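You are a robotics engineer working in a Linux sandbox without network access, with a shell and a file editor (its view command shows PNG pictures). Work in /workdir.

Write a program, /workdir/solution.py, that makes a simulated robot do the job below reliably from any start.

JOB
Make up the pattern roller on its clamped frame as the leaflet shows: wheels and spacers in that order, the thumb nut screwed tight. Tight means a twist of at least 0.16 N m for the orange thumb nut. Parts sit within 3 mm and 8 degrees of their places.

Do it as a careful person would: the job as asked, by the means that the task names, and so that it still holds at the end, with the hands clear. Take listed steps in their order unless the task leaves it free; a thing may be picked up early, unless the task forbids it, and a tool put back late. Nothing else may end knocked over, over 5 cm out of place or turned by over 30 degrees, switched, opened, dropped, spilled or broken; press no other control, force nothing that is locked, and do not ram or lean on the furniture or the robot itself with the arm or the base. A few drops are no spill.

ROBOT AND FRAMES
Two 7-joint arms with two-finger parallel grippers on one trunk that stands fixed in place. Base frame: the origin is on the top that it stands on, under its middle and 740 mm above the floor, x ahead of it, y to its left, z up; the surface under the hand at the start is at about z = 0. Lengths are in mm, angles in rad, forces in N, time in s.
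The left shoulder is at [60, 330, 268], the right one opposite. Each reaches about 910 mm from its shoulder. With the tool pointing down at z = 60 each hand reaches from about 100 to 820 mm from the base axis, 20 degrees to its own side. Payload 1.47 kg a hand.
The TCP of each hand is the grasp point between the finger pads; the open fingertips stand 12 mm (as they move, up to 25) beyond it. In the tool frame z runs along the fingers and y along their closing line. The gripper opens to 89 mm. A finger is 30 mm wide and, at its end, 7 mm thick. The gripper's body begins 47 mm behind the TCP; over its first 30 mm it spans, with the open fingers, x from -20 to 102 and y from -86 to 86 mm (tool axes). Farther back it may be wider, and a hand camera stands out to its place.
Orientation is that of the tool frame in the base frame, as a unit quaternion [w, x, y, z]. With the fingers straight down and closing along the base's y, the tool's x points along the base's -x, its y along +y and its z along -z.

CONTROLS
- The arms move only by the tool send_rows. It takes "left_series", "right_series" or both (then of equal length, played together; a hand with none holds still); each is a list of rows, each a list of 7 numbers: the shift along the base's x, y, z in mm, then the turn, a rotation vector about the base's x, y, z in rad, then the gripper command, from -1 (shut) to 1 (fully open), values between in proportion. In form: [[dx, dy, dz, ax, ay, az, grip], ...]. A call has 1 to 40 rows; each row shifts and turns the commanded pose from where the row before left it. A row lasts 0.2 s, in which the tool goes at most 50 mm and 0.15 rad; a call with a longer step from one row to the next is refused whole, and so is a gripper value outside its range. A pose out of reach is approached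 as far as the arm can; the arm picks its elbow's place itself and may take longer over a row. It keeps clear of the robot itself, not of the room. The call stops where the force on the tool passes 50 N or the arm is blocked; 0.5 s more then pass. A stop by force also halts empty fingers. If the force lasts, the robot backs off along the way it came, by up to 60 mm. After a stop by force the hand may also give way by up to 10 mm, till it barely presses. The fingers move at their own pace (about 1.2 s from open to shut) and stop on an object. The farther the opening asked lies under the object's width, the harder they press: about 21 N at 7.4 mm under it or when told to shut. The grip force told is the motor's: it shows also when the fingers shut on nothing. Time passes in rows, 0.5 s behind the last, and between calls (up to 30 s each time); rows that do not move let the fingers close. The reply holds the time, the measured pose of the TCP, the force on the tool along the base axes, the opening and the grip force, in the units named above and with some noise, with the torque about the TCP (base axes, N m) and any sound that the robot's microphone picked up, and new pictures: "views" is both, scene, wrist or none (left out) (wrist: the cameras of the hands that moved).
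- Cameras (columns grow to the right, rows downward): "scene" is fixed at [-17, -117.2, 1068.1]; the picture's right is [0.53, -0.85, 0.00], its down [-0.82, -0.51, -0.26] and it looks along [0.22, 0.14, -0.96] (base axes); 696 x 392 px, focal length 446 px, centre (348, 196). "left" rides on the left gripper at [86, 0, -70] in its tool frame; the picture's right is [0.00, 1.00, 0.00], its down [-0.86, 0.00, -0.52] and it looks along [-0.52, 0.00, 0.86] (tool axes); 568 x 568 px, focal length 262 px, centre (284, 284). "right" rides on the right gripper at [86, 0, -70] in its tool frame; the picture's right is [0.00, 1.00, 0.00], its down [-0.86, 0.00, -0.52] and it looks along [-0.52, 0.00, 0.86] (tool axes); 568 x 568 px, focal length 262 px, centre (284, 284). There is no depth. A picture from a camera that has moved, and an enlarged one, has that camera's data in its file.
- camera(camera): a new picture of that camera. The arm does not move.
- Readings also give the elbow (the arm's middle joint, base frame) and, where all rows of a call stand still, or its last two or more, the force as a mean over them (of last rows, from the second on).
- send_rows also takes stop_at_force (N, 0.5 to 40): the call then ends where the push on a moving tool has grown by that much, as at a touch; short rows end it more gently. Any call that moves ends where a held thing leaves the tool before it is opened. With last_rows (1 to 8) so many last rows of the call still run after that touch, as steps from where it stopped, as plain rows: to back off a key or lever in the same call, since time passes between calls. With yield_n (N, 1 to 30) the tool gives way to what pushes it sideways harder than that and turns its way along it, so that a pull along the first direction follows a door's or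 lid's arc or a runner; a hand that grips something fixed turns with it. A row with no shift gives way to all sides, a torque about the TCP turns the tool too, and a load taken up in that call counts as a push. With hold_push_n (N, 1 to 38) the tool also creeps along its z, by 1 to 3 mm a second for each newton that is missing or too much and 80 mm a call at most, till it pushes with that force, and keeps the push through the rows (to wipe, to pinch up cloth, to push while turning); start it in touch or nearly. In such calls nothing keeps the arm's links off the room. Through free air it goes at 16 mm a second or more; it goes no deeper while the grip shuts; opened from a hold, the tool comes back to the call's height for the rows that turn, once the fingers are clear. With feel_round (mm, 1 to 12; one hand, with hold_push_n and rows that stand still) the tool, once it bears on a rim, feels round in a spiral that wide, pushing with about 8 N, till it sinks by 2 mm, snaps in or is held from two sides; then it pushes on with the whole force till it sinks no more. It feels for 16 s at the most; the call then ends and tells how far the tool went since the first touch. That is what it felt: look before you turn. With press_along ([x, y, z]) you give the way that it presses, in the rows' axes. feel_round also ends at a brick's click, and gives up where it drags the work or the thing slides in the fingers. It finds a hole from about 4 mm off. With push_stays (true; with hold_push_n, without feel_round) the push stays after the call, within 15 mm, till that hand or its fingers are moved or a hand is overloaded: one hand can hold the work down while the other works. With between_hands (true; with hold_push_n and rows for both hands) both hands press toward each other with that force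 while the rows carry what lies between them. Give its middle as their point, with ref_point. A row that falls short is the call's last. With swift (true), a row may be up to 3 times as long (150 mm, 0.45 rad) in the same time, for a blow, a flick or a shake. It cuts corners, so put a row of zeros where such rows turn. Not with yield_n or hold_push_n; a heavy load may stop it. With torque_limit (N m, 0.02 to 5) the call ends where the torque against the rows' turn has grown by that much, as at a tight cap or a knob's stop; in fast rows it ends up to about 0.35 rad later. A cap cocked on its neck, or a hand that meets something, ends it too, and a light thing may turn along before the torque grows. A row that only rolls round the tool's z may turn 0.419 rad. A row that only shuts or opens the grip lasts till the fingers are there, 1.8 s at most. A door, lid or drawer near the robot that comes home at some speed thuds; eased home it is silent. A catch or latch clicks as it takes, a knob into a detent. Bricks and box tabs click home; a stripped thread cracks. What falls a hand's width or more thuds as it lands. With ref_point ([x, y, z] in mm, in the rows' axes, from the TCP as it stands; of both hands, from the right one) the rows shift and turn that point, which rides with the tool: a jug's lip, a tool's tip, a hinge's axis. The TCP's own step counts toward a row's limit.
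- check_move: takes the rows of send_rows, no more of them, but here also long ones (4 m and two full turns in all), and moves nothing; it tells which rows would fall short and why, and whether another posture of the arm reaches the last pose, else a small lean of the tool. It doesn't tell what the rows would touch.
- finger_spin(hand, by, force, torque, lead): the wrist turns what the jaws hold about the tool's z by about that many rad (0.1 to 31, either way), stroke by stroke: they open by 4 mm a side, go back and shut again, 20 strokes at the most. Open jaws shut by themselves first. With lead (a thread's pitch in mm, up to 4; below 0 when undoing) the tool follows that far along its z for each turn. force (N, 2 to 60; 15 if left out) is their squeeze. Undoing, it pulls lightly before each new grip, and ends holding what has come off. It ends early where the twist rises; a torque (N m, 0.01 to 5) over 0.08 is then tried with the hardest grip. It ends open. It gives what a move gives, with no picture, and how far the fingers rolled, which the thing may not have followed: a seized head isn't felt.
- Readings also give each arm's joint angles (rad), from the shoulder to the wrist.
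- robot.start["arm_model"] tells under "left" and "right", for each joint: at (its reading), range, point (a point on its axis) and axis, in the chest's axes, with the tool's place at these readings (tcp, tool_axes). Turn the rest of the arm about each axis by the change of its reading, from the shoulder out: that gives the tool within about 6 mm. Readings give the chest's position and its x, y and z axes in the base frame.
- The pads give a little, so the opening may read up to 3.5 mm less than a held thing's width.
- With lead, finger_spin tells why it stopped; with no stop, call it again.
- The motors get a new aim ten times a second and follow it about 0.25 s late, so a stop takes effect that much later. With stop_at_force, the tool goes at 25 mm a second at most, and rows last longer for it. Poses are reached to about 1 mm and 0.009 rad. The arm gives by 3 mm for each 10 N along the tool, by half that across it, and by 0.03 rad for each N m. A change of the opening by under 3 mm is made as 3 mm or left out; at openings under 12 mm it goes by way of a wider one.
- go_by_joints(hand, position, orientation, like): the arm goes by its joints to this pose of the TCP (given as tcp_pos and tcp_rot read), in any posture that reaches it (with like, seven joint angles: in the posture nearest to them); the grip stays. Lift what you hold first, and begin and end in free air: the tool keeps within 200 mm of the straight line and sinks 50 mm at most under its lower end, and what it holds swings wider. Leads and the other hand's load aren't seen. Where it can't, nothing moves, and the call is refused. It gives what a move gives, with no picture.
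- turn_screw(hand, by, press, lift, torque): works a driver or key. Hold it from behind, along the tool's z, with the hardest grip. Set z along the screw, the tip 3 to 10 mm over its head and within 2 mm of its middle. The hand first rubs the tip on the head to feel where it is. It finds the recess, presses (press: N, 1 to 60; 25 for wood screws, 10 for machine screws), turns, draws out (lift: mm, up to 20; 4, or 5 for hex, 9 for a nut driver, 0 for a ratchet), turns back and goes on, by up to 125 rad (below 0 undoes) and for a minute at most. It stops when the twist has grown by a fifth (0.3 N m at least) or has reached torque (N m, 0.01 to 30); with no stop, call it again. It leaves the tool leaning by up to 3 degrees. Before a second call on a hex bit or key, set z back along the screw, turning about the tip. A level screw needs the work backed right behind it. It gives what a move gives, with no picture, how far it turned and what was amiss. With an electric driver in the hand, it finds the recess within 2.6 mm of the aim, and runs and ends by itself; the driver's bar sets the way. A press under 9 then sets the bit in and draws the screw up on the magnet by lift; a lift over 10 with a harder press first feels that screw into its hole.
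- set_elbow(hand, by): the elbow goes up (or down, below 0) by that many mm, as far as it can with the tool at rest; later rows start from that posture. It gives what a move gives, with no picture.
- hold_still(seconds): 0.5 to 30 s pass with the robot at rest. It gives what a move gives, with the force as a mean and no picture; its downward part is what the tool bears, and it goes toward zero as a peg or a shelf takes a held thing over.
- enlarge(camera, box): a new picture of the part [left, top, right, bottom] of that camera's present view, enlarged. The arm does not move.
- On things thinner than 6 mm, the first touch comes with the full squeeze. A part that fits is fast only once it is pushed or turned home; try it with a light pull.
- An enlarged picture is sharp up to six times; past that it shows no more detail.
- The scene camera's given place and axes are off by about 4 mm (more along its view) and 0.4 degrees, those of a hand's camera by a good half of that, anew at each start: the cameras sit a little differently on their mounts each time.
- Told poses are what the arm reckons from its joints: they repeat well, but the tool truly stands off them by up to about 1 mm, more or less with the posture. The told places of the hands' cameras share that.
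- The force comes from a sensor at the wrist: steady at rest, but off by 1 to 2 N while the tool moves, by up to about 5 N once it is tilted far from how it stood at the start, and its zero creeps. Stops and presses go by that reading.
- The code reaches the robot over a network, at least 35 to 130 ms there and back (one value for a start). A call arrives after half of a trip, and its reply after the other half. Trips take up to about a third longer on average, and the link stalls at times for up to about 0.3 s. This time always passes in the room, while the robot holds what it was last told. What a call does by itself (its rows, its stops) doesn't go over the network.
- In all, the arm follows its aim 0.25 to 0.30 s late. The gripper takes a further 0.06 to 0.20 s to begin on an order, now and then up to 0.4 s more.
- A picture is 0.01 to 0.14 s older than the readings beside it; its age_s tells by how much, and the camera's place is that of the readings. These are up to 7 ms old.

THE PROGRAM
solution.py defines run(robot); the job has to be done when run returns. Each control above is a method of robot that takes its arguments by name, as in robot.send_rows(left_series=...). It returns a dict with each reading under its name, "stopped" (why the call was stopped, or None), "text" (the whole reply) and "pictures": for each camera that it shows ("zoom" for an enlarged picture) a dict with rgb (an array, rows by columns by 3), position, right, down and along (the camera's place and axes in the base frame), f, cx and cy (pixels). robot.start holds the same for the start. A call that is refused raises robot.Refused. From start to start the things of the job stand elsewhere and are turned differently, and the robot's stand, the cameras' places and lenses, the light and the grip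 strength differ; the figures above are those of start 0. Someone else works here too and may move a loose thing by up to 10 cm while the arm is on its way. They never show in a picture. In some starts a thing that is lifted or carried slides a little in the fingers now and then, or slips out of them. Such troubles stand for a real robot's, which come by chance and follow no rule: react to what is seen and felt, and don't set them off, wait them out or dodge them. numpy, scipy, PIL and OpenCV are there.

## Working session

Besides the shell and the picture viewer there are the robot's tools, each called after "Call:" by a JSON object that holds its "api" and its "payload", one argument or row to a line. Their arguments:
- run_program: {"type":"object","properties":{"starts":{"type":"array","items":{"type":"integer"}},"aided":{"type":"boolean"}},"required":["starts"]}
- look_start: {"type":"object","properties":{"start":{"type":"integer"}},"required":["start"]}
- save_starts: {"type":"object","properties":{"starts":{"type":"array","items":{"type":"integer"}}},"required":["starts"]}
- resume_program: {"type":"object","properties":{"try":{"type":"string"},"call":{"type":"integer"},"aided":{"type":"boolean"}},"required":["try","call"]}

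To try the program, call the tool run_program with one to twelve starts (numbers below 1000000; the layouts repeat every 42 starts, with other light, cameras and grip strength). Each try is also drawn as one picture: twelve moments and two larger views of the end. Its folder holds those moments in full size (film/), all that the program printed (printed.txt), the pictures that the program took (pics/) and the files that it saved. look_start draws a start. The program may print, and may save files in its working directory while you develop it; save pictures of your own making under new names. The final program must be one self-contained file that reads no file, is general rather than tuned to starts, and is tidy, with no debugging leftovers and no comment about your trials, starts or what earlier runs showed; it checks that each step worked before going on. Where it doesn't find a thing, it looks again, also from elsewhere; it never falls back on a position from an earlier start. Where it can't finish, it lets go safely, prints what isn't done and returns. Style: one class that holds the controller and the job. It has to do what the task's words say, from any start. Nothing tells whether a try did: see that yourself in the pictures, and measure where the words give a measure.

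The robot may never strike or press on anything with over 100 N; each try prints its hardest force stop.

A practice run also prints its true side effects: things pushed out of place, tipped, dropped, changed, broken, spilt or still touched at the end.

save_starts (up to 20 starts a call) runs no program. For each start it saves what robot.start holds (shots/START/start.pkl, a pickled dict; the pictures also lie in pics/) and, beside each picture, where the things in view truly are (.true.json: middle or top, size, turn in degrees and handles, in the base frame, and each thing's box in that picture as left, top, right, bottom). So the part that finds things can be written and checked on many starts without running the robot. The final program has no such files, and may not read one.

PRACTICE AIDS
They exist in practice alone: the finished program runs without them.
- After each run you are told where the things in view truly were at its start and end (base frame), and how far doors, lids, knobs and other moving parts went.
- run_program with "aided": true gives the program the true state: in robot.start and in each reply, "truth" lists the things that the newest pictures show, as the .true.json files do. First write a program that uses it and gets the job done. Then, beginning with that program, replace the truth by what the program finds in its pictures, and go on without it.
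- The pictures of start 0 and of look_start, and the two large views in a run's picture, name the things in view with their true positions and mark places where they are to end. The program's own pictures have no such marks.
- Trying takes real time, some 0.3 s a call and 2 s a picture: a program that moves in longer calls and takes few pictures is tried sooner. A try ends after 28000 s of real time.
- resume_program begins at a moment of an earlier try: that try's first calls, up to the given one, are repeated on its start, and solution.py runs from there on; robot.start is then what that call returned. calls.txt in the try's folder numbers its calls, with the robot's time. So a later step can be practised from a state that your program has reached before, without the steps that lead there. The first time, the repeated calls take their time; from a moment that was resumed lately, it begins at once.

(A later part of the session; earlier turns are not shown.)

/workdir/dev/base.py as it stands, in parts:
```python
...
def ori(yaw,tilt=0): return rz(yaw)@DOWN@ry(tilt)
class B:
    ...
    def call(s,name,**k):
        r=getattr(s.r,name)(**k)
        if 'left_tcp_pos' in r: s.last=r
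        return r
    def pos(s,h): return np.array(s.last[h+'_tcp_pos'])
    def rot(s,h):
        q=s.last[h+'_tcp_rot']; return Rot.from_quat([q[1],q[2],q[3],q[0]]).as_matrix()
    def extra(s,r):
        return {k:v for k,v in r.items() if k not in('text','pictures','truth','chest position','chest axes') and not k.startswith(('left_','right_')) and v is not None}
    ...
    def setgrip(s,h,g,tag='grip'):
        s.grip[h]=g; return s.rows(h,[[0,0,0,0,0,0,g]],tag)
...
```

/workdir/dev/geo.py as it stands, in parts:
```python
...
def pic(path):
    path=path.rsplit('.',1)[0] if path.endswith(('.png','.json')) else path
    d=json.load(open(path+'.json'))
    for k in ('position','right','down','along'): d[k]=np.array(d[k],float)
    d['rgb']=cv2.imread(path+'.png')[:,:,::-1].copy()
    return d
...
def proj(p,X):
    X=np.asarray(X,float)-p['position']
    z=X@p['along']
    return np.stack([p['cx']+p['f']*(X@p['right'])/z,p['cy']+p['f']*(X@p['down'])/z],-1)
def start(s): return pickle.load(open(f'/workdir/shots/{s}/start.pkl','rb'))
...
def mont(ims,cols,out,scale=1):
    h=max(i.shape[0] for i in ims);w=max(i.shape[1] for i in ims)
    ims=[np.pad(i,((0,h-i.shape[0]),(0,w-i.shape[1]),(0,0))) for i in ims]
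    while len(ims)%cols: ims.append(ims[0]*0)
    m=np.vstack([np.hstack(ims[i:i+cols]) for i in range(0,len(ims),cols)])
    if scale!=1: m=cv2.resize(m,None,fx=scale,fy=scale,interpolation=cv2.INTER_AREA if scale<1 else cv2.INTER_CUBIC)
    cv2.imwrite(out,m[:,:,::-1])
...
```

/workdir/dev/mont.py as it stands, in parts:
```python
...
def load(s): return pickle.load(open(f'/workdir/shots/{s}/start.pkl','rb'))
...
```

```bash
cd /workdir; grep -v "^\[{'name\|^left_\|^right_\|^chest" runs/006_start1/printed.txt | sed "s/\"left joints allow a turn about the tool's z of\"/roll/" | cut -c1-330; ls runs/006_start1/pics | grep png | tr '\n' ' '
```

```text
park [ 299.8 -300.   399.8] F [0.3, 0.2, 0.0] T [-0.03, 0.03, 0.0] w 88.7 gf 0.0 {'t': 2.5, "right joints allow a turn about the tool's z of": [6.283, -1.745]}
look [323.2 221.  252.6] F [0.1, 0.1, -0.2] T [-0.01, 0.01, 0.01] w 88.7 gf 0.1 {'t': 4.7, roll: [6.283, -0.349]}
[-0.731, -1.059, 0.778, 2.496, 0.658, 1.553, 2.847]
look [318.1 212.6 252.2] F [-0.1, 0.2, 0.1] T [-0.04, -0.02, 0.0] w 88.7 gf 0.2 {'t': 7.2, roll: [6.283, -1.396]}
[-0.424, -0.881, 0.637, 2.527, 0.485, 1.407, 1.873]
look [306.6 214.4 252.6] F [0.1, 0.3, 0.2] T [-0.04, 0.0, 0.0] w 88.7 gf 0.0 {'t': 9.7, roll: [5.76, -2.618]}
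[-0.087, -0.796, 0.405, 2.573, 0.297, 1.332, 0.873]
above spacer [476.8 441.7 150.4] F [0.1, 0.1, 0.4] T [-0.01, 0.01, 0.0] w 88.7 gf 0.1 {'t': 14.0, roll: [5.76, -0.175]}
small [476.3 441.4 150.3] F [0.0, 0.0, 0.2] T [0.0, -0.01, 0.0] w 88.7 gf 0.1 {'t': 14.8, roll: [5.76, -0.175]}
small [476.4 441.4 150.3] F [-0.1, 0.1, 0.3] T [-0.01, -0.02, 0.0] w 88.7 gf 0.1 {'t': 15.6, roll: [5.76, -0.175]}
small [476.4 441.4 150.3] F [0.0, 0.0, 0.3] T [0.0, 0.0, 0.0] w 88.7 gf 0.2 {'t': 16.4, roll: [5.76, -0.175]}
small [477.1 440.7 150.2] F [-0.1, -0.3, 0.3] T [0.04, -0.02, 0.0] w 88.7 gf 0.1 {'t': 17.1, roll: [5.76, -0.175]}
zero [477.  440.8 150.2] F [-0.1, -0.2, 0.4] T [0.03, -0.01, 0.0] w 88.7 gf 0.2 {'t': 17.9, roll: [5.76, -0.175]}
zero [477.  440.8 150.2] F [-0.1, -0.1, 0.3] T [0.02, -0.02, -0.01] w 88.7 gf 0.1 {'t': 18.7, roll: [5.76, -0.175]}
zero [477.  440.8 150.2] F [-0.2, -0.1, 0.1] T [0.0, -0.03, 0.0] w 88.7 gf 0.1 {'t': 19.5, roll: [5.76, -0.175]}
free [419.9 480.1  49.8] F [-0.3, 0.1, 0.3] T [-0.01, -0.05, 0.01] w 88.7 gf 0.0 {'t': 20.7, roll: [6.283, -0.175]}
up [420.3 479.7  32.2] F [-0.2, -0.1, 0.6] T [0.01, -0.02, 0.01] w 88.7 gf 0.1 {'t': 21.5, roll: [6.283, -0.175]}
grip [420.2 479.7  32.4] F [0.1, 0.2, 0.4] T [-0.03, 0.01, 0.01] w 88.7 gf 0.1 {'t': 22.3, roll: [6.283, -0.175]}
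touch 1 [420.3 480.1  12.3] F [-0.1, 0.0, 0.9] T [-0.01, -0.03, 0.0] w 88.7 gf 0.1 {'stopped': "stopped in row 15 (left hand): the force on the tool changed by as much as was asked; the commanded pose now lies on the row's line, as far along as the tool got", 't': 25.9, roll: [6.283, -0.175], 'stopped in row 15 (left hand)': "th
up [419.4 480.   31.7] F [0.1, 0.2, 0.2] T [-0.02, 0.02, 0.01] w 70.9 gf 0.0 {'t': 27.2, roll: [6.283, -0.175]}
grip [419.4 480.   31.7] F [0.3, 0.2, 0.3] T [-0.03, 0.04, 0.0] w 70.9 gf 0.0 {'t': 28.0, roll: [6.283, -0.175]}
touch 0.6 [420.  480.6  18.2] F [0.0, 0.4, 0.8] T [-0.04, -0.02, 0.02] w 70.9 gf 0.1 {'stopped': "stopped in row 11 (left hand): the force on the tool changed by as much as was asked; the commanded pose now lies on the row's line, as far along as the tool got", 't': 30.8, roll: [6.283, -0.175], 'stopped in row 11 (left hand)': "
up [419.6 479.   31.9] F [-0.1, 0.1, 0.1] T [-0.02, -0.01, 0.0] w 52.8 gf 0.0 {'t': 32.1, roll: [6.283, -0.175]}
grip [419.6 479.   31.9] F [-0.1, 0.1, 0.1] T [-0.03, -0.02, 0.0] w 52.8 gf 0.0 {'t': 32.9, roll: [6.283, -0.175]}
touch 0.2 [420.1 479.6  22.1] F [-0.3, 0.3, 0.6] T [-0.04, -0.05, 0.01] w 52.8 gf 0.1 {'stopped': "stopped in row 8 (left hand): the force on the tool changed by as much as was asked; the commanded pose now lies on the row's line, as far along as the tool got", 't': 35.1, roll: [6.283, -0.175], 'stopped in row 8 (left hand)': "t
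up [419.5 480.2  31.9] F [0.3, 0.1, 0.2] T [-0.01, 0.04, 0.0] w 35.9 gf 0.0 {'t': 36.4, roll: [6.283, -0.175]}
grip [419.5 480.2  31.8] F [0.2, 0.0, 0.3] T [0.0, 0.03, 0.0] w 35.9 gf 0.1 {'t': 37.2, roll: [6.283, -0.175]}
touch -0.2 [419.7 480.3  24.4] F [-0.1, 0.0, 0.4] T [0.01, -0.02, 0.01] w 35.9 gf 0.1 {'stopped': "stopped in row 8 (left hand): the force on the tool changed by as much as was asked; the commanded pose now lies on the row's line, as far along as the tool got", 't': 39.3, roll: [6.283, -0.175], 'stopped in row 8 (left hand)': "t
up [420.  479.9  31.8] F [-0.1, 0.0, 0.1] T [0.0, -0.01, 0.0] w 22.0 gf 0.0 {'t': 40.6, roll: [6.283, -0.175]}
grip [420.1 479.9  31.8] F [0.0, 0.0, 0.1] T [0.0, 0.0, -0.01] w 22.0 gf 0.1 {'t': 41.4, roll: [6.283, -0.175]}
touch -0.5 [419.9 479.9  25.2] F [-0.3, 0.0, 0.9] T [-0.02, -0.01, 0.0] w 22.0 gf 0.0 {'stopped': "stopped in row 7 (left hand): the force on the tool changed by as much as was asked; the commanded pose now lies on the row's line, as far along as the tool got", 't': 43.3, roll: [6.283, -0.175], 'stopped in row 7 (left hand)': "t
up [419.8 479.7  31.3] F [-0.2, -0.2, 0.0] T [0.02, -0.02, 0.0] w 0.0 gf 19.1 {'t': 44.1, roll: [6.283, -0.175]}
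grip [420.3 479.9  31.6] F [-0.3, -0.1, 0.2] T [0.01, -0.04, 0.0] w 0.0 gf 22.6 {'t': 44.9, roll: [6.283, -0.175]}
touch -1 [419.9 479.6  24.4] F [-0.2, 0.0, 0.5] T [0.0, -0.02, 0.0] w 0.0 gf 22.4 {'stopped': "stopped in row 7 (left hand): the force on the tool changed by as much as was asked; the commanded pose now lies on the row's line, as far along as the tool got", 't': 46.9, roll: [6.283, -0.175], 'stopped in row 7 (left hand)': "the f
free [420.4 480.1 100. ] F [0.1, -0.2, 0.5] T [0.03, 0.0, -0.01] w 0.0 gf 23.1 {'t': 47.9, roll: [5.76, -0.349]}
grip [420.5 480.   99.8] F [0.1, -0.1, 0.2] T [0.02, 0.01, -0.01] w 88.7 gf 0.1 {'t': 49.8, roll: [5.76, -0.349]}
above blue [476.2 341.7  89.9] F [0.4, -0.1, -0.2] T [0.01, 0.05, -0.01] w 88.7 gf 0.0 {'t': 53.2, roll: [6.109, -0.698]}
at blue [476.1 341.1  23.8] F [0.3, -0.2, 0.1] T [0.02, 0.05, 0.01] w 88.7 gf 0.1 {'t': 54.7, roll: [6.109, -0.698]}
grip [476.3 340.   24.4] F [-0.1, -0.3, 0.5] T [0.03, -0.01, 0.0] w 51.7 gf 27.2 {'t': 57.8, roll: [6.109, -0.698]}
lift [474.7 341.3 229.3] F [0.1, 0.0, 0.1] T [0.01, 0.01, 0.0] w 51.7 gf 27.4 {'t': 59.5, roll: [6.109, -0.698]}
near [340.9 220.2 199.8] F [0.0, -0.1, 0.2] T [0.0, 0.0, 0.0] w 51.7 gf 27.4 {'t': 61.0, roll: [6.283, -0.349]}
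over [313.9 221.7 192.7] F [-0.3, 0.4, -0.4] T [-0.04, -0.03, 0.0] w 51.7 gf 27.7 {'t': 62.0, roll: [6.283, -0.349]}
touch [314.6 221.8 184.1] F [0.2, 0.2, 0.7] T [0.01, -0.01, 0.0] w 51.7 gf 27.2 {'stopped': "stopped in row 8 (left hand): the force on the tool changed by as much as was asked; the commanded pose now lies on the row's line, as far along as the tool got", 't': 64.1, roll: [6.283, -0.349], 'stopped in row 8 (left hand)': "the for
feel [314.9 222.5 115.6] F [-0.2, 0.2, 0.6] T [-0.02, -0.06, 0.01] w 51.7 gf 27.5 {'stopped': 'stopped in row 5 (left hand): it sank and bears again, or is held from two sides; the commanded pose is now the measured one', 't': 72.1, roll: [6.283, -0.349], 'the left tool went since the first touch': [0.4, 0.7, -68.5], 'stopped in
t: 72.1
left joints allow a turn about the tool's z of: [6.283, -0.349]
the left tool went since the first touch: [0.4, 0.7, -68.5]
stopped in row 5 (left hand): it sank and bears again, or is held from two sides; the commanded pose is now the measured one
slide [314.9 222.6 115.6] F [-0.1, 0.2, 0.2] T [-0.04, -0.01, 0.0] w 51.7 gf 27.6 {'stopped': "stopped in row 2 (left hand): the force on the tool changed by as much as was asked; the commanded pose now lies on the row's line, as far along as the tool got", 't': 73.5, roll: [6.283, -0.349], 'stopped in row 2 (left hand)': "the f
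grip [315.  222.6 115.6] F [-0.2, 0.0, 0.6] T [-0.01, -0.03, 0.0] w 71.6 gf 0.1 {'t': 74.8, roll: [6.283, -0.349]}
t: 74.8
left joints allow a turn about the tool's z of: [6.283, -0.349]
up [314.5 223.2 235.4] F [0.2, 0.2, 0.1] T [-0.04, 0.03, -0.01] w 71.6 gf 0.1 {'t': 76.2, roll: [6.283, -0.349]}
000_left.png 000_right.png 000_scene.png 003_left.png 004_zoom.png 007_left.png 008_zoom.png 010_left.png 011_zoom.png 049_left.png 050_zoom.png 052_left.png 053_zoom.png 056_left.png 057_zoom.png 060_left.png 061_zoom.png 063_scene.png 064_zoom.png 066_zoom.png 069_zoom.png 071_zoom.png 072_left.png 075_zoom.png 076_left.png 
```

```bash
cd /workdir/dev; python3 -c "
from geo import *
d='../runs/006_start1/pics/'
mont([pic(d+n)['rgb'] for n in ['003_left','004_zoom','008_zoom','050_zoom','053_zoom','057_zoom','060_left','061_zoom','072_left']],3,'../view/a.png',0.85)
mont([pic(d+n)['rgb'] for n in ['064_zoom','069_zoom','075_zoom']],2,'../view/b.png')
"
```

```text
(no output)
```

View /workdir/view/a.png

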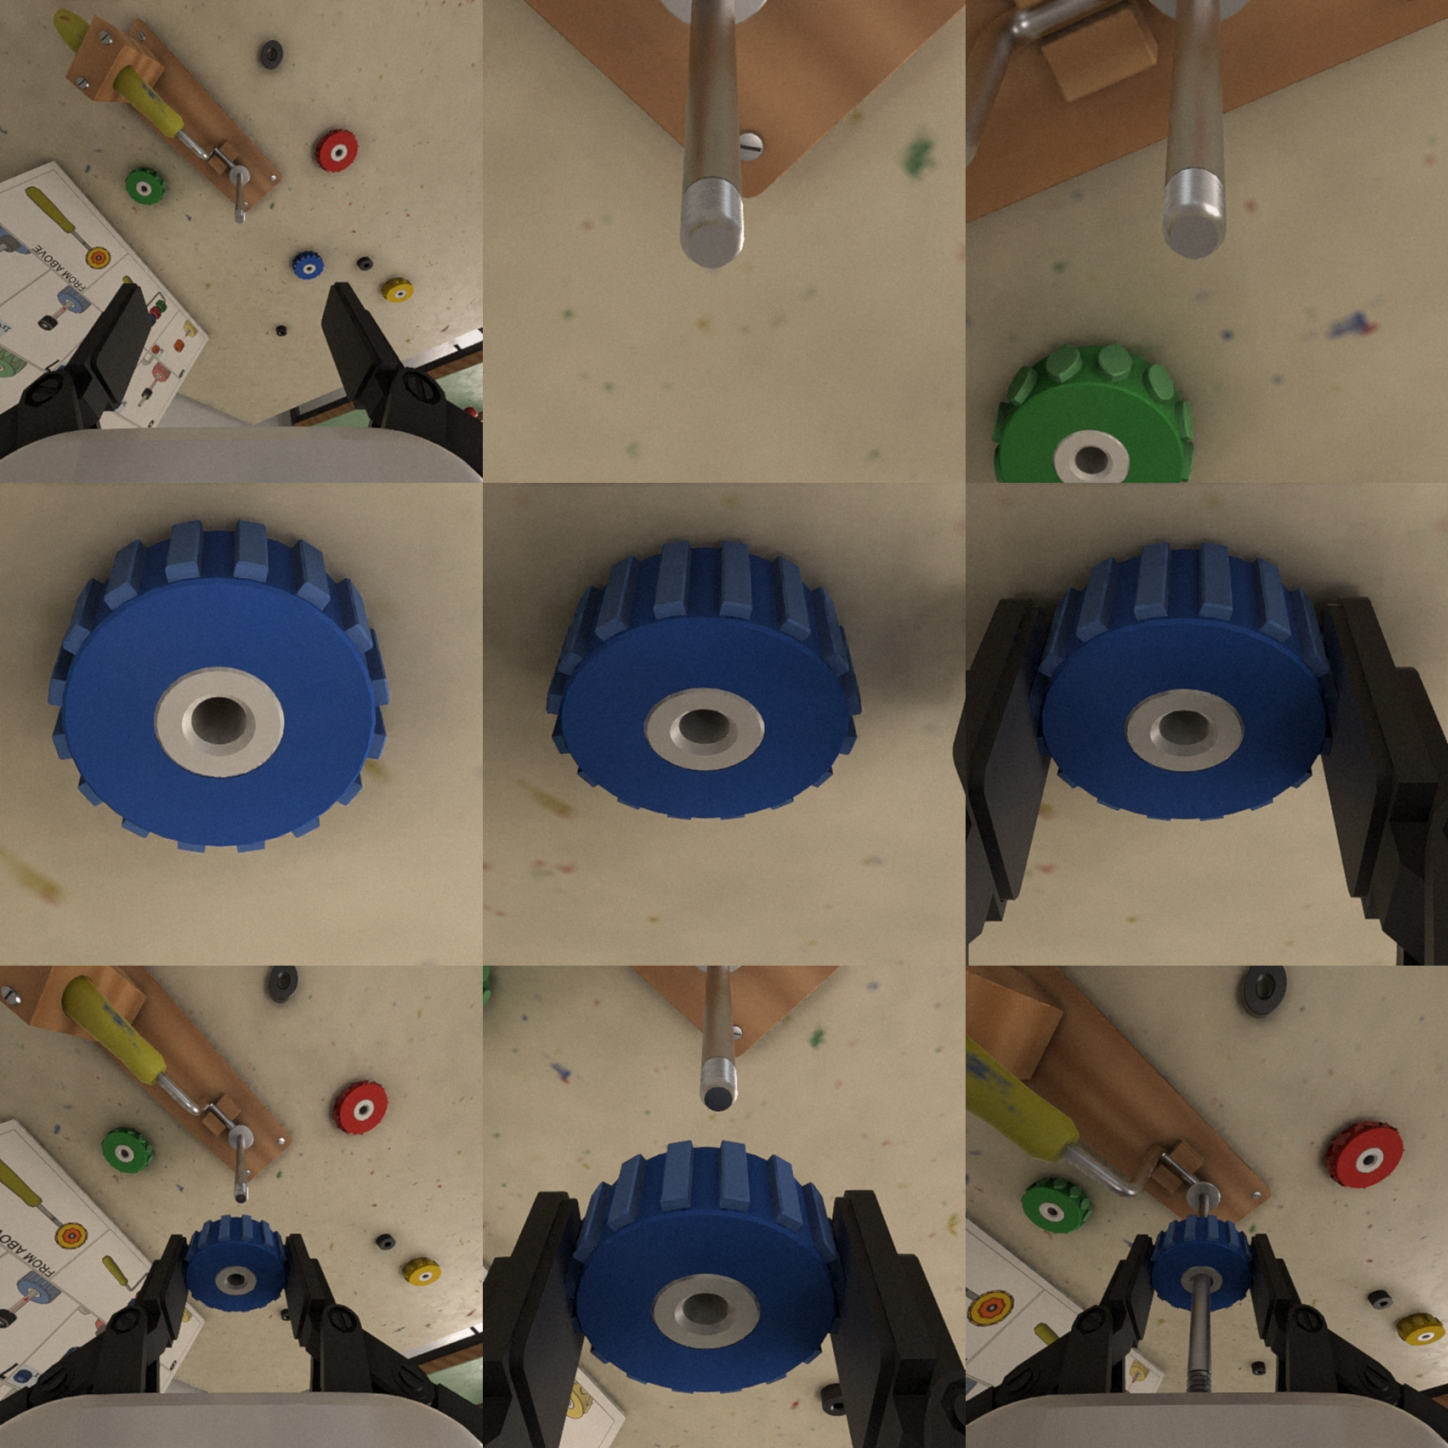

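View /workdir/view/b.png

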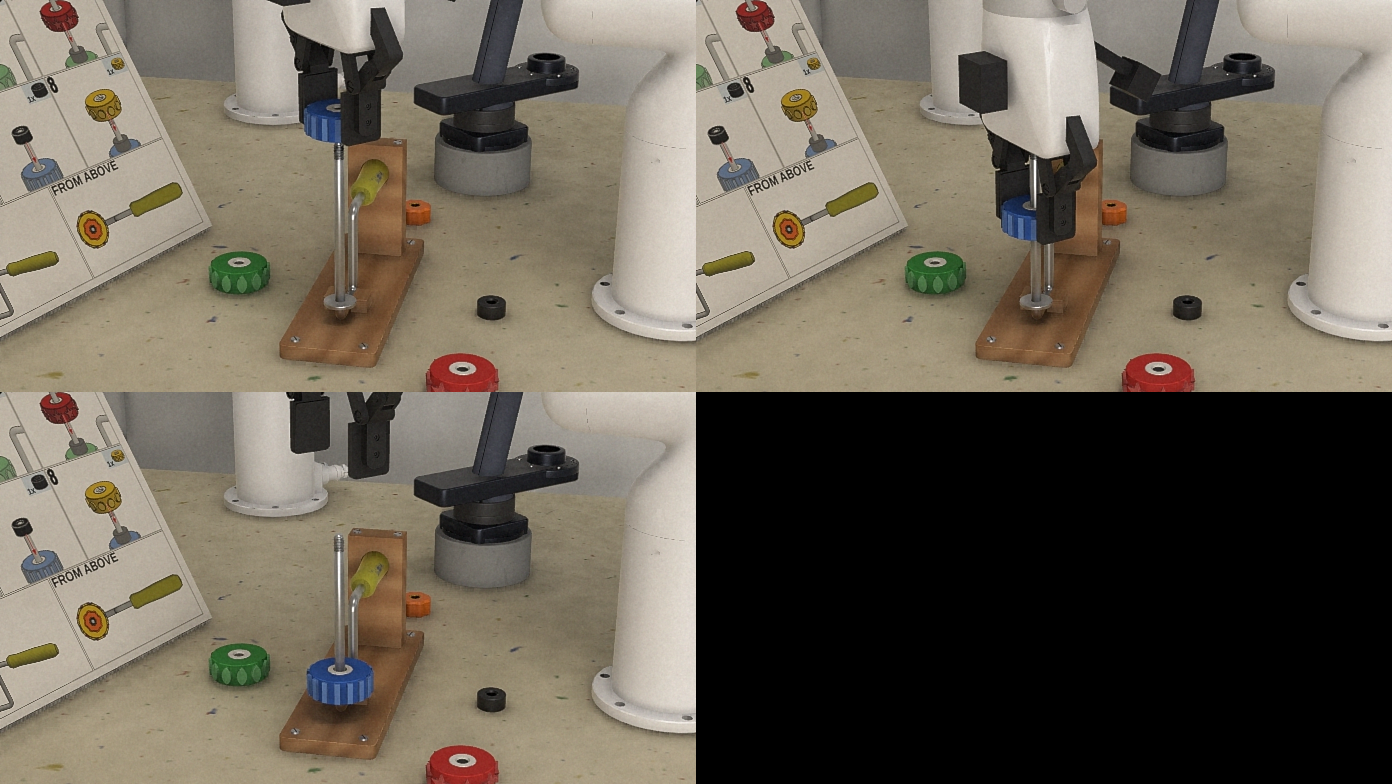

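```bash
cd /workdir/dev; cat > kin.py <<'E'
from geo import *
from scipy.spatial.transform import Rotation as Rot
def frames(st,h,q):
    m=st['arm_model'][h]; c=np.array(st['chest position'])
    R=np.eye(3);t=np.zeros(3);out=[]
    for i in range(7):
        a=np.array(m['axis'][i]);a/=np.linalg.norm(a);p=np.array(m['point'][i])+c
        out.append((R@p+t,R@a))
        Ri=Rot.from_rotvec(a*(q[i]-m['at'][i])).as_matrix()
        t=t+R@(p-Ri@p);R=R@Ri
    return out,R@(np.array(m['tcp'])+c)+t,R@np.array(m['tool_axes']).T
if __name__=='__main__':
    for s in (0,1,5):
        st=start(s)
        for h in ('left','right'):
            f,p,R=frames(st,h,np.zeros(7))
            print(s,h,'P',[np.round(a,1).tolist() for a,b in f],'\n   A',[np.round(b,3).tolist() for a,b in f],p,R.round(3).tolist())
    st=start(1)
    for q in ([-0.731, -1.059, 0.778, 2.496, 0.658, 1.553, 2.847],[-0.424, -0.881, 0.637, 2.527, 0.485, 1.407, 1.873],[-0.087, -0.796, 0.405, 2.573, 0.297, 1.332, 0.873]):
        print(frames(st,'left',q)[1])
    print(np.array([start(s)[h+'_joint angles']+start(s)[h+'_tcp_pos'] for h in ('left','right') for s in range(10)]))
E
python3 kin.py
```

```text
0 left P [[60.0, 330.1, 268.0], [60.0, 330.1, 268.0], [60.0, 330.1, 561.1], [112.5, 330.1, 561.0], [35.0, 330.2, 903.5], [35.0, 330.2, 903.5], [-41.0, 330.2, 1000.4]] 
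   A [[0.0, 0.0, -1.0], [0.0, 1.0, 0.0], [-0.0, 0.0, -1.0], [0.0, 1.0, -0.0], [-0.0, -0.0, -1.0], [0.0, 1.0, -0.0], [-0.0, -0.0, -1.0]] [ -40.97  330.19 1150.19] [[-1.0, -0.0, 0.0], [0.0, -1.0, 0.0], [0.0, 0.0, 1.0]]
0 right P [[60.0, -329.9, 268.0], [60.0, -329.9, 268.0], [60.0, -329.9, 561.1], [112.5, -329.9, 561.0], [35.1, -329.9, 903.5], [35.1, -329.9, 903.5], [-40.9, -329.9, 1000.5]] 
   A [[0.0, 0.0, 1.0], [-0.0, 1.0, 0.0], [0.0, 0.0, 1.0], [-0.0, 1.0, -0.0], [0.0, 0.0, 1.0], [-0.0, 1.0, 0.0], [0.0, 0.0, 1.0]] [ -41.01 -329.86 1150.26] [[-1.0, -0.0, 0.0], [0.0, -1.0, 0.0], [0.0, 0.0, 1.0]]
1 left P [[59.9, 329.6, 268.0], [59.9, 329.6, 268.0], [59.9, 329.6, 561.0], [112.4, 329.6, 561.0], [34.9, 329.6, 903.5], [34.9, 329.6, 903.5], [-41.2, 329.6, 1000.5]] 
   A [[0.0, 0.0, -1.0], [-0.0, 1.0, 0.0], [0.0, 0.0, -1.0], [-0.0, 1.0, -0.0], [0.0, -0.0, -1.0], [-0.0, 1.0, -0.0], [-0.0, -0.0, -1.0]] [ -41.27  329.56 1150.26] [[-1.0, 0.0, 0.0], [-0.0, -1.0, 0.0], [0.0, 0.0, 1.0]]
1 right P [[59.9, -330.4, 268.0], [59.9, -330.4, 268.0], [59.9, -330.4, 561.1], [112.4, -330.4, 561.0], [34.9, -330.4, 903.5], [34.9, -330.4, 903.5], [-41.1, -330.4, 1000.5]] 
   A [[0.0, 0.0, 1.0], [0.0, 1.0, 0.0], [0.0, -0.0, 1.0], [0.0, 1.0, 0.0], [-0.0, -0.0, 1.0], [0.0, 1.0, 0.0], [-0.0, -0.0, 1.0]] [ -41.13 -330.41 1150.3 ] [[-1.0, -0.0, -0.0], [0.0, -1.0, -0.0], [-0.0, -0.0, 1.0]]
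5 left P [[60.1, 330.0, 268.0], [60.1, 330.0, 268.0], [60.2, 330.0, 561.1], [112.6, 330.0, 561.0], [35.1, 330.0, 903.5], [35.1, 330.0, 903.5], [-40.9, 330.0, 1000.5]] 
   A [[0.0, 0.0, -1.0], [0.0, 1.0, 0.0], [-0.0, -0.0, -1.0], [-0.0, 1.0, 0.0], [-0.0, 0.0, -1.0], [-0.0, 1.0, 0.0], [0.0, 0.0, -1.0]] [ -40.9   329.9  1150.32] [[-1.0, -0.0, -0.0], [0.0, -1.0, -0.0], [-0.0, -0.0, 1.0]]
5 right P [[60.1, -330.0, 268.0], [60.1, -330.0, 268.0], [60.1, -330.0, 561.0], [112.5, -330.0, 561.0], [35.0, -330.0, 903.5], [35.0, -330.0, 903.5], [-41.0, -330.1, 1000.5]] 
   A [[0.0, 0.0, 1.0], [0.0, 1.0, 0.0], [-0.0, 0.0, 1.0], [0.0, 1.0, -0.0], [-0.0, -0.0, 1.0], [-0.0, 1.0, 0.0], [-0.0, -0.0, 1.0]] [ -41.05 -330.1  1150.27] [[-1.0, 0.0, -0.0], [-0.0, -1.0, -0.0], [-0.0, -0.0, 1.0]]
[323.13 220.65 252.62]
[318.02 212.36 252.37]
[306.5  214.27 252.01]
[[   1.28   -0.75   -0.49    2.02   -0.34    1.8    -2.31  320.3   225.2   416.3 ]
 [  -1.13   -0.46    0.59    2.01    0.26    1.53    2.54  406.3   455.5   363.5 ]
 [   0.86    0.01    0.13    1.47   -0.      1.67   -2.15  315.1   -57.2   424.2 ]
 [   1.06   -0.59   -0.41    2.13   -0.23    1.56   -2.42  345.6   185.1   364.9 ]
 [   0.99   -0.4    -0.53    2.11   -0.2     1.38   -2.61  417.8   199.3   320.2 ]
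 [  -0.83   -0.72    0.43    2.27    0.28    1.55    2.63  347.8   386.    339.7 ]
 [   0.55    0.2     0.18    1.42   -0.04    1.53   -2.41  462.8   -13.5   362.  ]
 [  -0.84   -0.58    0.4     2.21    0.22    1.49    2.62  369.9   422.3   338.2 ]
 [  -0.87   -0.65    0.43    2.22    0.26    1.53    2.61  359.8   405.3   344.3 ]
 [   0.85   -0.51   -0.26    2.09   -0.13    1.54   -2.51  351.5   172.9   368.9 ]
 [   0.63   -0.14    0.08    1.89    0.01    1.39   -2.43  389.4   -40.4   332.6 ]
 [   0.83    0.15    0.07    1.49   -0.01    1.51   -2.24  385.     73.2   357.9 ]
 [  -0.96   -0.41    0.27    1.98    0.11    1.56    2.42  353.4  -534.3   382.3 ]
 [   1.14   -0.51   -0.44    2.     -0.21    1.61   -2.4   355.6  -164.2   387.5 ]
 [   0.73   -0.22   -0.06    1.9    -0.01    1.46   -2.46  384.5   -74.1   356.5 ]
 [   0.74    0.06    0.07    1.44   -0.01    1.64   -2.32  390.9    22.    411.2 ]
 [  -1.29   -0.35    0.69    1.97    0.22    1.45    2.49  422.9  -506.4   343.4 ]
 [   0.89   -0.05    0.07    1.61    0.      1.58   -2.17  317.3    45.8   397.9 ]
 [   0.59    0.23    0.17    1.41   -0.04    1.51   -2.39  461.9    28.2   350.7 ]
 [   0.71   -0.33   -0.1     1.91   -0.03    1.56   -2.52  371.9  -123.6   388.7 ]]
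```

```bash
cd /workdir; cat dev/base.py > solution.py; cat >> solution.py <<'E'
def run(robot):
    b=B(robot); log=[]
    def snap(cams):
        for c in cams:
            r=b.call('camera',camera=c); p=r['pictures'][c]
            log.append((p,{k:v for k,v in b.last.items() if k.startswith(('left_','right_'))}))
    def quat(R):
        q=Rot.from_matrix(R).as_quat(); return [q[3],q[0],q[1],q[2]]
    def look(pos,target,up=(0,0,1)):
        a=np.array(target,float)-pos; a/=np.linalg.norm(a)
        r=np.cross(a,up); r/=np.linalg.norm(r); d=np.cross(a,r)
        C=np.array([r,d,a]).T; T=np.array([[0,1,0],[-.857,0,-.516],[-.516,0,.857]]).T
        R=Rot.from_matrix(C@T.T).as_matrix()
        return np.array(pos)-R@np.array([86,0,-70]),R
    def gj(h,p,R,like=None):
        t=b.last['t']
        try:
            k={} if like is None else {'like':like}
            r=b.call('go_by_joints',hand=h,position=[float(x) for x in p],orientation=[float(x) for x in quat(R)],**k)
            print('gj',h,np.array(p),'->',b.pos(h),b.last[h+'_joint angles'],round(r['t']-t,1),b.extra(r))
        except robot.Refused as e: print('refused',h,p,e)
    gj('right',[380,-330,400],ori(np.pi),[0,0,0,1.6,0,1.5,0])
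    snap(['scene'])
    p,R=look(np.array([420,100,480.]),[380,-330,430]); gj('left',p,R)
    snap(['scene','left'])
    p,R=look(np.array([380,-20,480.]),[380,-330,480]); gj('left',p,R)
    snap(['scene','left'])
    gj('right',[380,-330,400],ori(np.pi/2),[0,0,0,1.6,0,1.5,1.57])
    snap(['scene','left'])
    b.setgrip('right',0);snap(['left'])
    b.setgrip('right',-1);snap(['left'])
    b.setgrip('right',1)
    gj('right',[380,-330,400],ori(-np.pi/2),[0,0,0,1.6,0,1.5,-1.57])
    snap(['scene','left'])
    p,R=look(np.array([260,100,480.]),[160,-330,400]); gj('left',p,R)
    snap(['scene','left'])
    p,R=look(np.array([260,60,330.]),[0,0,80]); gj('left',p,R)
    snap(['scene','left'])
    p,R=look(np.array([0,-260,330.]),[0,0,180]); gj('right',p,R)
    snap(['scene','right'])
    p,R=look(np.array([300,-260,430.]),[-50,0,450]); gj('right',p,R)
    snap(['scene','right'])
    pickle.dump(log,open('snaps.pkl','wb'))
    print('done')
E
```

```text
(no output)
```

Call:
{"api": "run_program", "payload": {
  "starts": [37]
}}

```text
start 37: the program ran to its end; ended at 25 s after 31 calls; force stops 0; side effects: none; picture: runs/007_start37/film.png
truly, at the start (base frame, mm): green leaf wheel middle [244.0, 574.0, 10.0], turned 112.0 degrees; black spacer middle [290.0, 329.0, 6.0], turned -77.0 degrees; red star wheel middle [190.0, -197.0, 10.0], turned -107.0 degrees; black spacer middle [323.0, 224.0, 6.0], turned 27.0 degrees; blue stripe wheel middle [192.0, 432.0, 10.0], turned 158.0 degrees; black spacer middle [195.0, -15.0, 6.0], turned 92.0 degrees; yellow dot wheel middle [255.0, 208.0, 10.0], turned -138.0 degrees; orange thumb nut middle [245.0, 67.0, 8.0], turned -175.0 degrees; leaflet middle [483.0, 257.0, 133.0], turned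 -85.0 degrees
truly, at the end (base frame, mm): green leaf wheel middle [244.0, 574.0, 10.0], turned 112.0 degrees; black spacer middle [290.0, 329.0, 6.0], turned -77.0 degrees; red star wheel middle [190.0, -197.0, 10.0], turned -107.0 degrees; black spacer middle [323.0, 224.0, 6.0], turned 27.0 degrees; blue stripe wheel middle [192.0, 432.0, 10.0], turned 158.0 degrees; black spacer middle [195.0, -15.0, 6.0], turned 92.0 degrees; yellow dot wheel middle [255.0, 208.0, 10.0], turned -138.0 degrees; leaflet middle [483.0, 257.0, 133.0], turned -85.0 degrees
gj right [ 380 -330  400] -> [ 380.1 -330.   400.2] [0.0, -0.501, -0.002, 2.016, 0.002, 1.623, 0.0] 3.3 {'t': 3.3}
refused left [410.8    1.11 430.68] it found no way there; nothing moved
refused left [ 380.   -124.33  442.43] it found no way there; nothing moved
gj right [ 380 -330  400] -> [ 380. -330.  400.] [-0.024, -0.497, 0.019, 2.012, 0.005, 1.627, 1.564] 3.6 {'t': 6.9}
grip [ 380.  -329.9  400. ] F [-0.1, 0.0, 0.1] T [-0.01, -0.01, 0.0] w 44.3 gf 0.0 {'t': 8.6, "right joints allow a turn about the tool's z of": [2.793, -6.109]}
grip [ 380.  -329.9  400. ] F [0.2, 0.2, 0.2] T [-0.03, 0.03, 0.0] w 0.0 gf 20.0 {'t': 10.4, "right joints allow a turn about the tool's z of": [2.793, -6.109]}
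grip [ 380.1 -329.9  399.8] F [-0.1, 0.1, 0.1] T [-0.02, 0.0, 0.0] w 88.8 gf 0.1 {'t': 12.6, "right joints allow a turn about the tool's z of": [2.793, -6.109]}
gj right [ 380 -330  400] -> [ 380.2 -330.2  399.6] [0.026, -0.497, -0.021, 2.014, -0.005, 1.625, -1.56] 4.4 {'t': 17.0}
refused left [238.26   6.54 424.43] it found no way there; nothing moved
gj left [210.84  48.66 231.25] -> [210.3  48.4 230.9] [2.339, -1.524, -1.552, 2.224, -0.161, 1.492, -1.566] 6.4 {'t': 23.4}
refused right [   0.   -188.41  245.32] it found no way there; nothing moved
refused right [ 214.96 -196.82  397.25] it found no way there; nothing moved
done
```

```bash
cd /workdir; cat dev/base.py > solution.py; cat >> solution.py <<'E'
def run(robot):
    b=B(robot); log=[]
    def snap(cams):
        for c in cams:
            r=b.call('camera',camera=c); p=r['pictures'][c]
            log.append((p,{k:v for k,v in b.last.items() if k.startswith(('left_','right_'))}))
    def quat(R):
        q=Rot.from_matrix(R).as_quat(); return [q[3],q[0],q[1],q[2]]
    def look(pos,target,up=(0,0,-1)):
        a=np.array(target,float)-pos; a/=np.linalg.norm(a)
        r=np.cross(a,up); r/=np.linalg.norm(r); d=np.cross(a,r)
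        C=np.array([r,d,a]).T; T=np.array([[0,1,0],[-.857,0,-.516],[-.516,0,.857]]).T
        R=Rot.from_matrix(C@T.T).as_matrix()
        return np.array(pos)-R@np.array([86,0,-70]),R
    def gj(h,p,R,like=None):
        t=b.last['t']
        try:
            k={} if like is None else {'like':like}
            r=b.call('go_by_joints',hand=h,position=[float(x) for x in p],orientation=[float(x) for x in quat(R)],**k)
            print('gj',h,np.array(p),'->',b.pos(h),b.last[h+'_joint angles'],round(r['t']-t,1),b.extra(r))
        except robot.Refused as e: print('refused',h,p,e)
    gj('right',[380,-330,400],ori(np.pi),[0,0,0,1.6,0,1.5,0])
    p,R=look(np.array([380,-20,480.]),[380,-330,520]); gj('left',p,R)
    snap(['scene','left'])
    gj('right',[380,-330,400],ori(np.pi/2),[0,0,0,1.6,0,1.5,1.57])
    snap(['left'])
    b.setgrip('right',0);snap(['left'])
    b.setgrip('right',-1);snap(['left'])
    b.setgrip('right',1)
    gj('right',[380,-330,400],ori(-np.pi/2),[0,0,0,1.6,0,1.5,-1.57])
    snap(['left'])
    p,R=look(np.array([330,180,460.]),[160,-330,520]); gj('left',p,R)
    snap(['scene','left'])
    p,R=look(np.array([500,20,560.]),[160,-330,550]); gj('left',p,R)
    snap(['left'])
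    p,R=look(np.array([260,40,300.]),[0,0,140]); gj('left',p,R)
    snap(['left'])
    p,R=look(np.array([330,40,480.]),[0,0,540]); gj('left',p,R)
    snap(['left'])
    gj('left',[330,330,400],ori(np.pi),[0,0,0,1.6,0,1.5,0])
    p,R=look(np.array([150,-170,300.]),[0,0,150]); gj('right',p,R)
    snap(['scene','right'])
    p,R=look(np.array([330,-200,430.]),[50,330,450]); gj('right',p,R)
    snap(['scene','right'])
    pickle.dump(log,open('snaps.pkl','wb'))
    print('done')
E
```

```text
(no output)
```

Call:
{"api": "run_program", "payload": {
  "starts": [37],
  "aided": true
}}

```text
start 37: the program ran to its end; ended at 33 s after 29 calls; force stops 0; side effects: none; picture: runs/008_start37/film.png
truly, at the start (base frame, mm): green leaf wheel middle [244.0, 574.0, 10.0], turned 112.0 degrees; black spacer middle [290.0, 329.0, 6.0], turned -77.0 degrees; red star wheel middle [190.0, -197.0, 10.0], turned -107.0 degrees; black spacer middle [323.0, 224.0, 6.0], turned 27.0 degrees; blue stripe wheel middle [192.0, 432.0, 10.0], turned 158.0 degrees; black spacer middle [195.0, -15.0, 6.0], turned 92.0 degrees; yellow dot wheel middle [255.0, 208.0, 10.0], turned -138.0 degrees; orange thumb nut middle [245.0, 67.0, 8.0], turned -175.0 degrees; leaflet middle [483.0, 257.0, 133.0], turned -85.0 degrees
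truly, at the end (base frame, mm): green leaf wheel middle [244.0, 574.0, 10.0], turned 112.0 degrees; black spacer middle [290.0, 329.0, 6.0], turned -77.0 degrees; red star wheel middle [190.0, -197.0, 10.0], turned -107.0 degrees; black spacer middle [323.0, 224.0, 6.0], turned 27.0 degrees; blue stripe wheel middle [192.0, 432.0, 10.0], turned 158.0 degrees; yellow dot wheel middle [255.0, 208.0, 10.0], turned -138.0 degrees; leaflet middle [483.0, 257.0, 133.0], turned -85.0 degrees
gj right [ 380 -330  400] -> [ 380.1 -330.   400.2] [0.0, -0.501, -0.002, 2.016, 0.002, 1.623, 0.0] 3.3 {'t': 3.3}
gj left [ 380.   -118.66  530.61] -> [ 379.6 -118.6  531.3] [0.044, -0.297, 0.539, 1.888, 1.276, 1.042, 1.749] 2.0 {'t': 5.3}
gj right [ 380 -330  400] -> [ 380.  -329.5  400. ] [-0.023, -0.497, 0.019, 2.012, 0.005, 1.627, 1.567] 2.9 {'t': 8.2}
grip [ 380.  -329.6  400. ] F [0.3, 0.3, 0.1] T [-0.03, 0.05, 0.0] w 44.3 gf 0.1 {'t': 10.0, "right joints allow a turn about the tool's z of": [2.443, -6.109]}
grip [ 380.  -329.6  400. ] F [0.2, 0.3, 0.0] T [-0.04, 0.04, 0.0] w 0.0 gf 19.9 {'t': 11.8, "right joints allow a turn about the tool's z of": [2.443, -6.109]}
grip [ 380.  -329.6  399.8] F [0.4, 0.2, 0.2] T [-0.03, 0.07, 0.0] w 88.8 gf 0.1 {'t': 14.1, "right joints allow a turn about the tool's z of": [2.443, -6.109]}
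gj right [ 380 -330  400] -> [ 380.3 -330.2  399.8] [0.04, -0.497, -0.031, 2.014, -0.009, 1.625, -1.562] 4.3 {'t': 18.4}
gj left [298.53  85.59 508.91] -> [298.6  85.6 508.7] [0.171, -0.552, -0.077, 2.133, 1.087, 1.754, 1.471] 1.8 {'t': 20.2}
refused left [426.78 -55.37 595.42] it found no way there; nothing moved
gj left [152.6   23.48 277.88] -> [152.3  23.7 277.2] [0.648, -0.417, 0.267, 2.309, 0.511, 1.52, 0.925] 2.1 {'t': 22.3}
gj left [234.7   28.45 535.5 ] -> [235.2  28.8 535.5] [0.375, 0.166, 0.131, 1.339, 1.04, 2.464, 1.206] 2.1 {'t': 24.4}
gj left [330 330 400] -> [330.1 330.5 399.9] [0.003, -0.656, -0.003, 2.117, 0.0, 1.684, 0.002] 2.3 {'t': 26.7}
gj right [ 78.72 -89.21 273.76] -> [ 78.4 -89.1 273.4] [-0.105, -1.461, 0.518, 2.67, 0.967, 2.086, 1.15] 3.9 {'t': 30.6}
gj right [ 281.88 -108.91  471.03] -> [ 282.4 -109.1  470.8] [0.564, -0.552, -0.363, 2.147, 0.859, 1.738, 1.412] 2.3 {'t': 32.9}
done
```

```bash
cd /workdir/dev; cat > ov1.py <<'E'
from geo import *
from scipy.spatial.transform import Rotation as Rot
L=pickle.load(open('../runs/008_start37/snaps.pkl','rb'))
def pose(r,h):
    q=r[h+'_tcp_rot'];return np.array(r[h+'_tcp_pos']),Rot.from_quat([q[1],q[2],q[3],q[0]]).as_matrix()
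def ortho(p,o,ex,ey,xr,yr,s=2):
    xs=np.arange(xr[0],xr[1],1/s);ys=np.arange(yr[0],yr[1],1/s)
    X=o+xs[None,:,None]*ex+ys[:,None,None]*ey
    uv=proj(p,X).astype(np.float32)
    im=cv2.remap(p['rgb'],uv[...,0]-.5,uv[...,1]-.5,cv2.INTER_CUBIC)
    im=(255*(im/255.)**0.6).astype(np.uint8)
    o2=im.copy()
    for x in range(xr[0],xr[1],20):
        cv2.line(o2,((x-xr[0])*s,0),((x-xr[0])*s,9999),(255,0,0) if x else (0,0,255),1)
    for y in range(yr[0],yr[1],20):
        cv2.line(o2,(0,(y-yr[0])*s),(9999,(y-yr[0])*s),(255,0,0) if y else (0,0,255),1)
    im=cv2.addWeighted(im,.75,o2,.25,0)
    for x in range(xr[0],xr[1],40): cv2.putText(im,str(x),((x-xr[0])*s,10),0,.35,(255,255,0))
    for y in range(yr[0],yr[1],40): cv2.putText(im,str(y),(0,(y-yr[0])*s),0,.35,(255,255,0))
    return im
if __name__=='__main__':
    ims=[]
    for i,ax in ((1,0),(2,1),(3,1),(4,1),(5,1)):
        p,r=L[i];o,R=pose(r,'right')
        ims.append(ortho(p,o,R[:,ax],R[:,2],(-120,120),(-320,40)))
    mont(ims[:4],4,'../view/a.png')
    mont([L[i][0]['rgb'][::-1,::-1] for i in (1,7,8,9,11,13)],3,'../view/b.png')
E
python3 ov1.py
```

```text
(no output)
```

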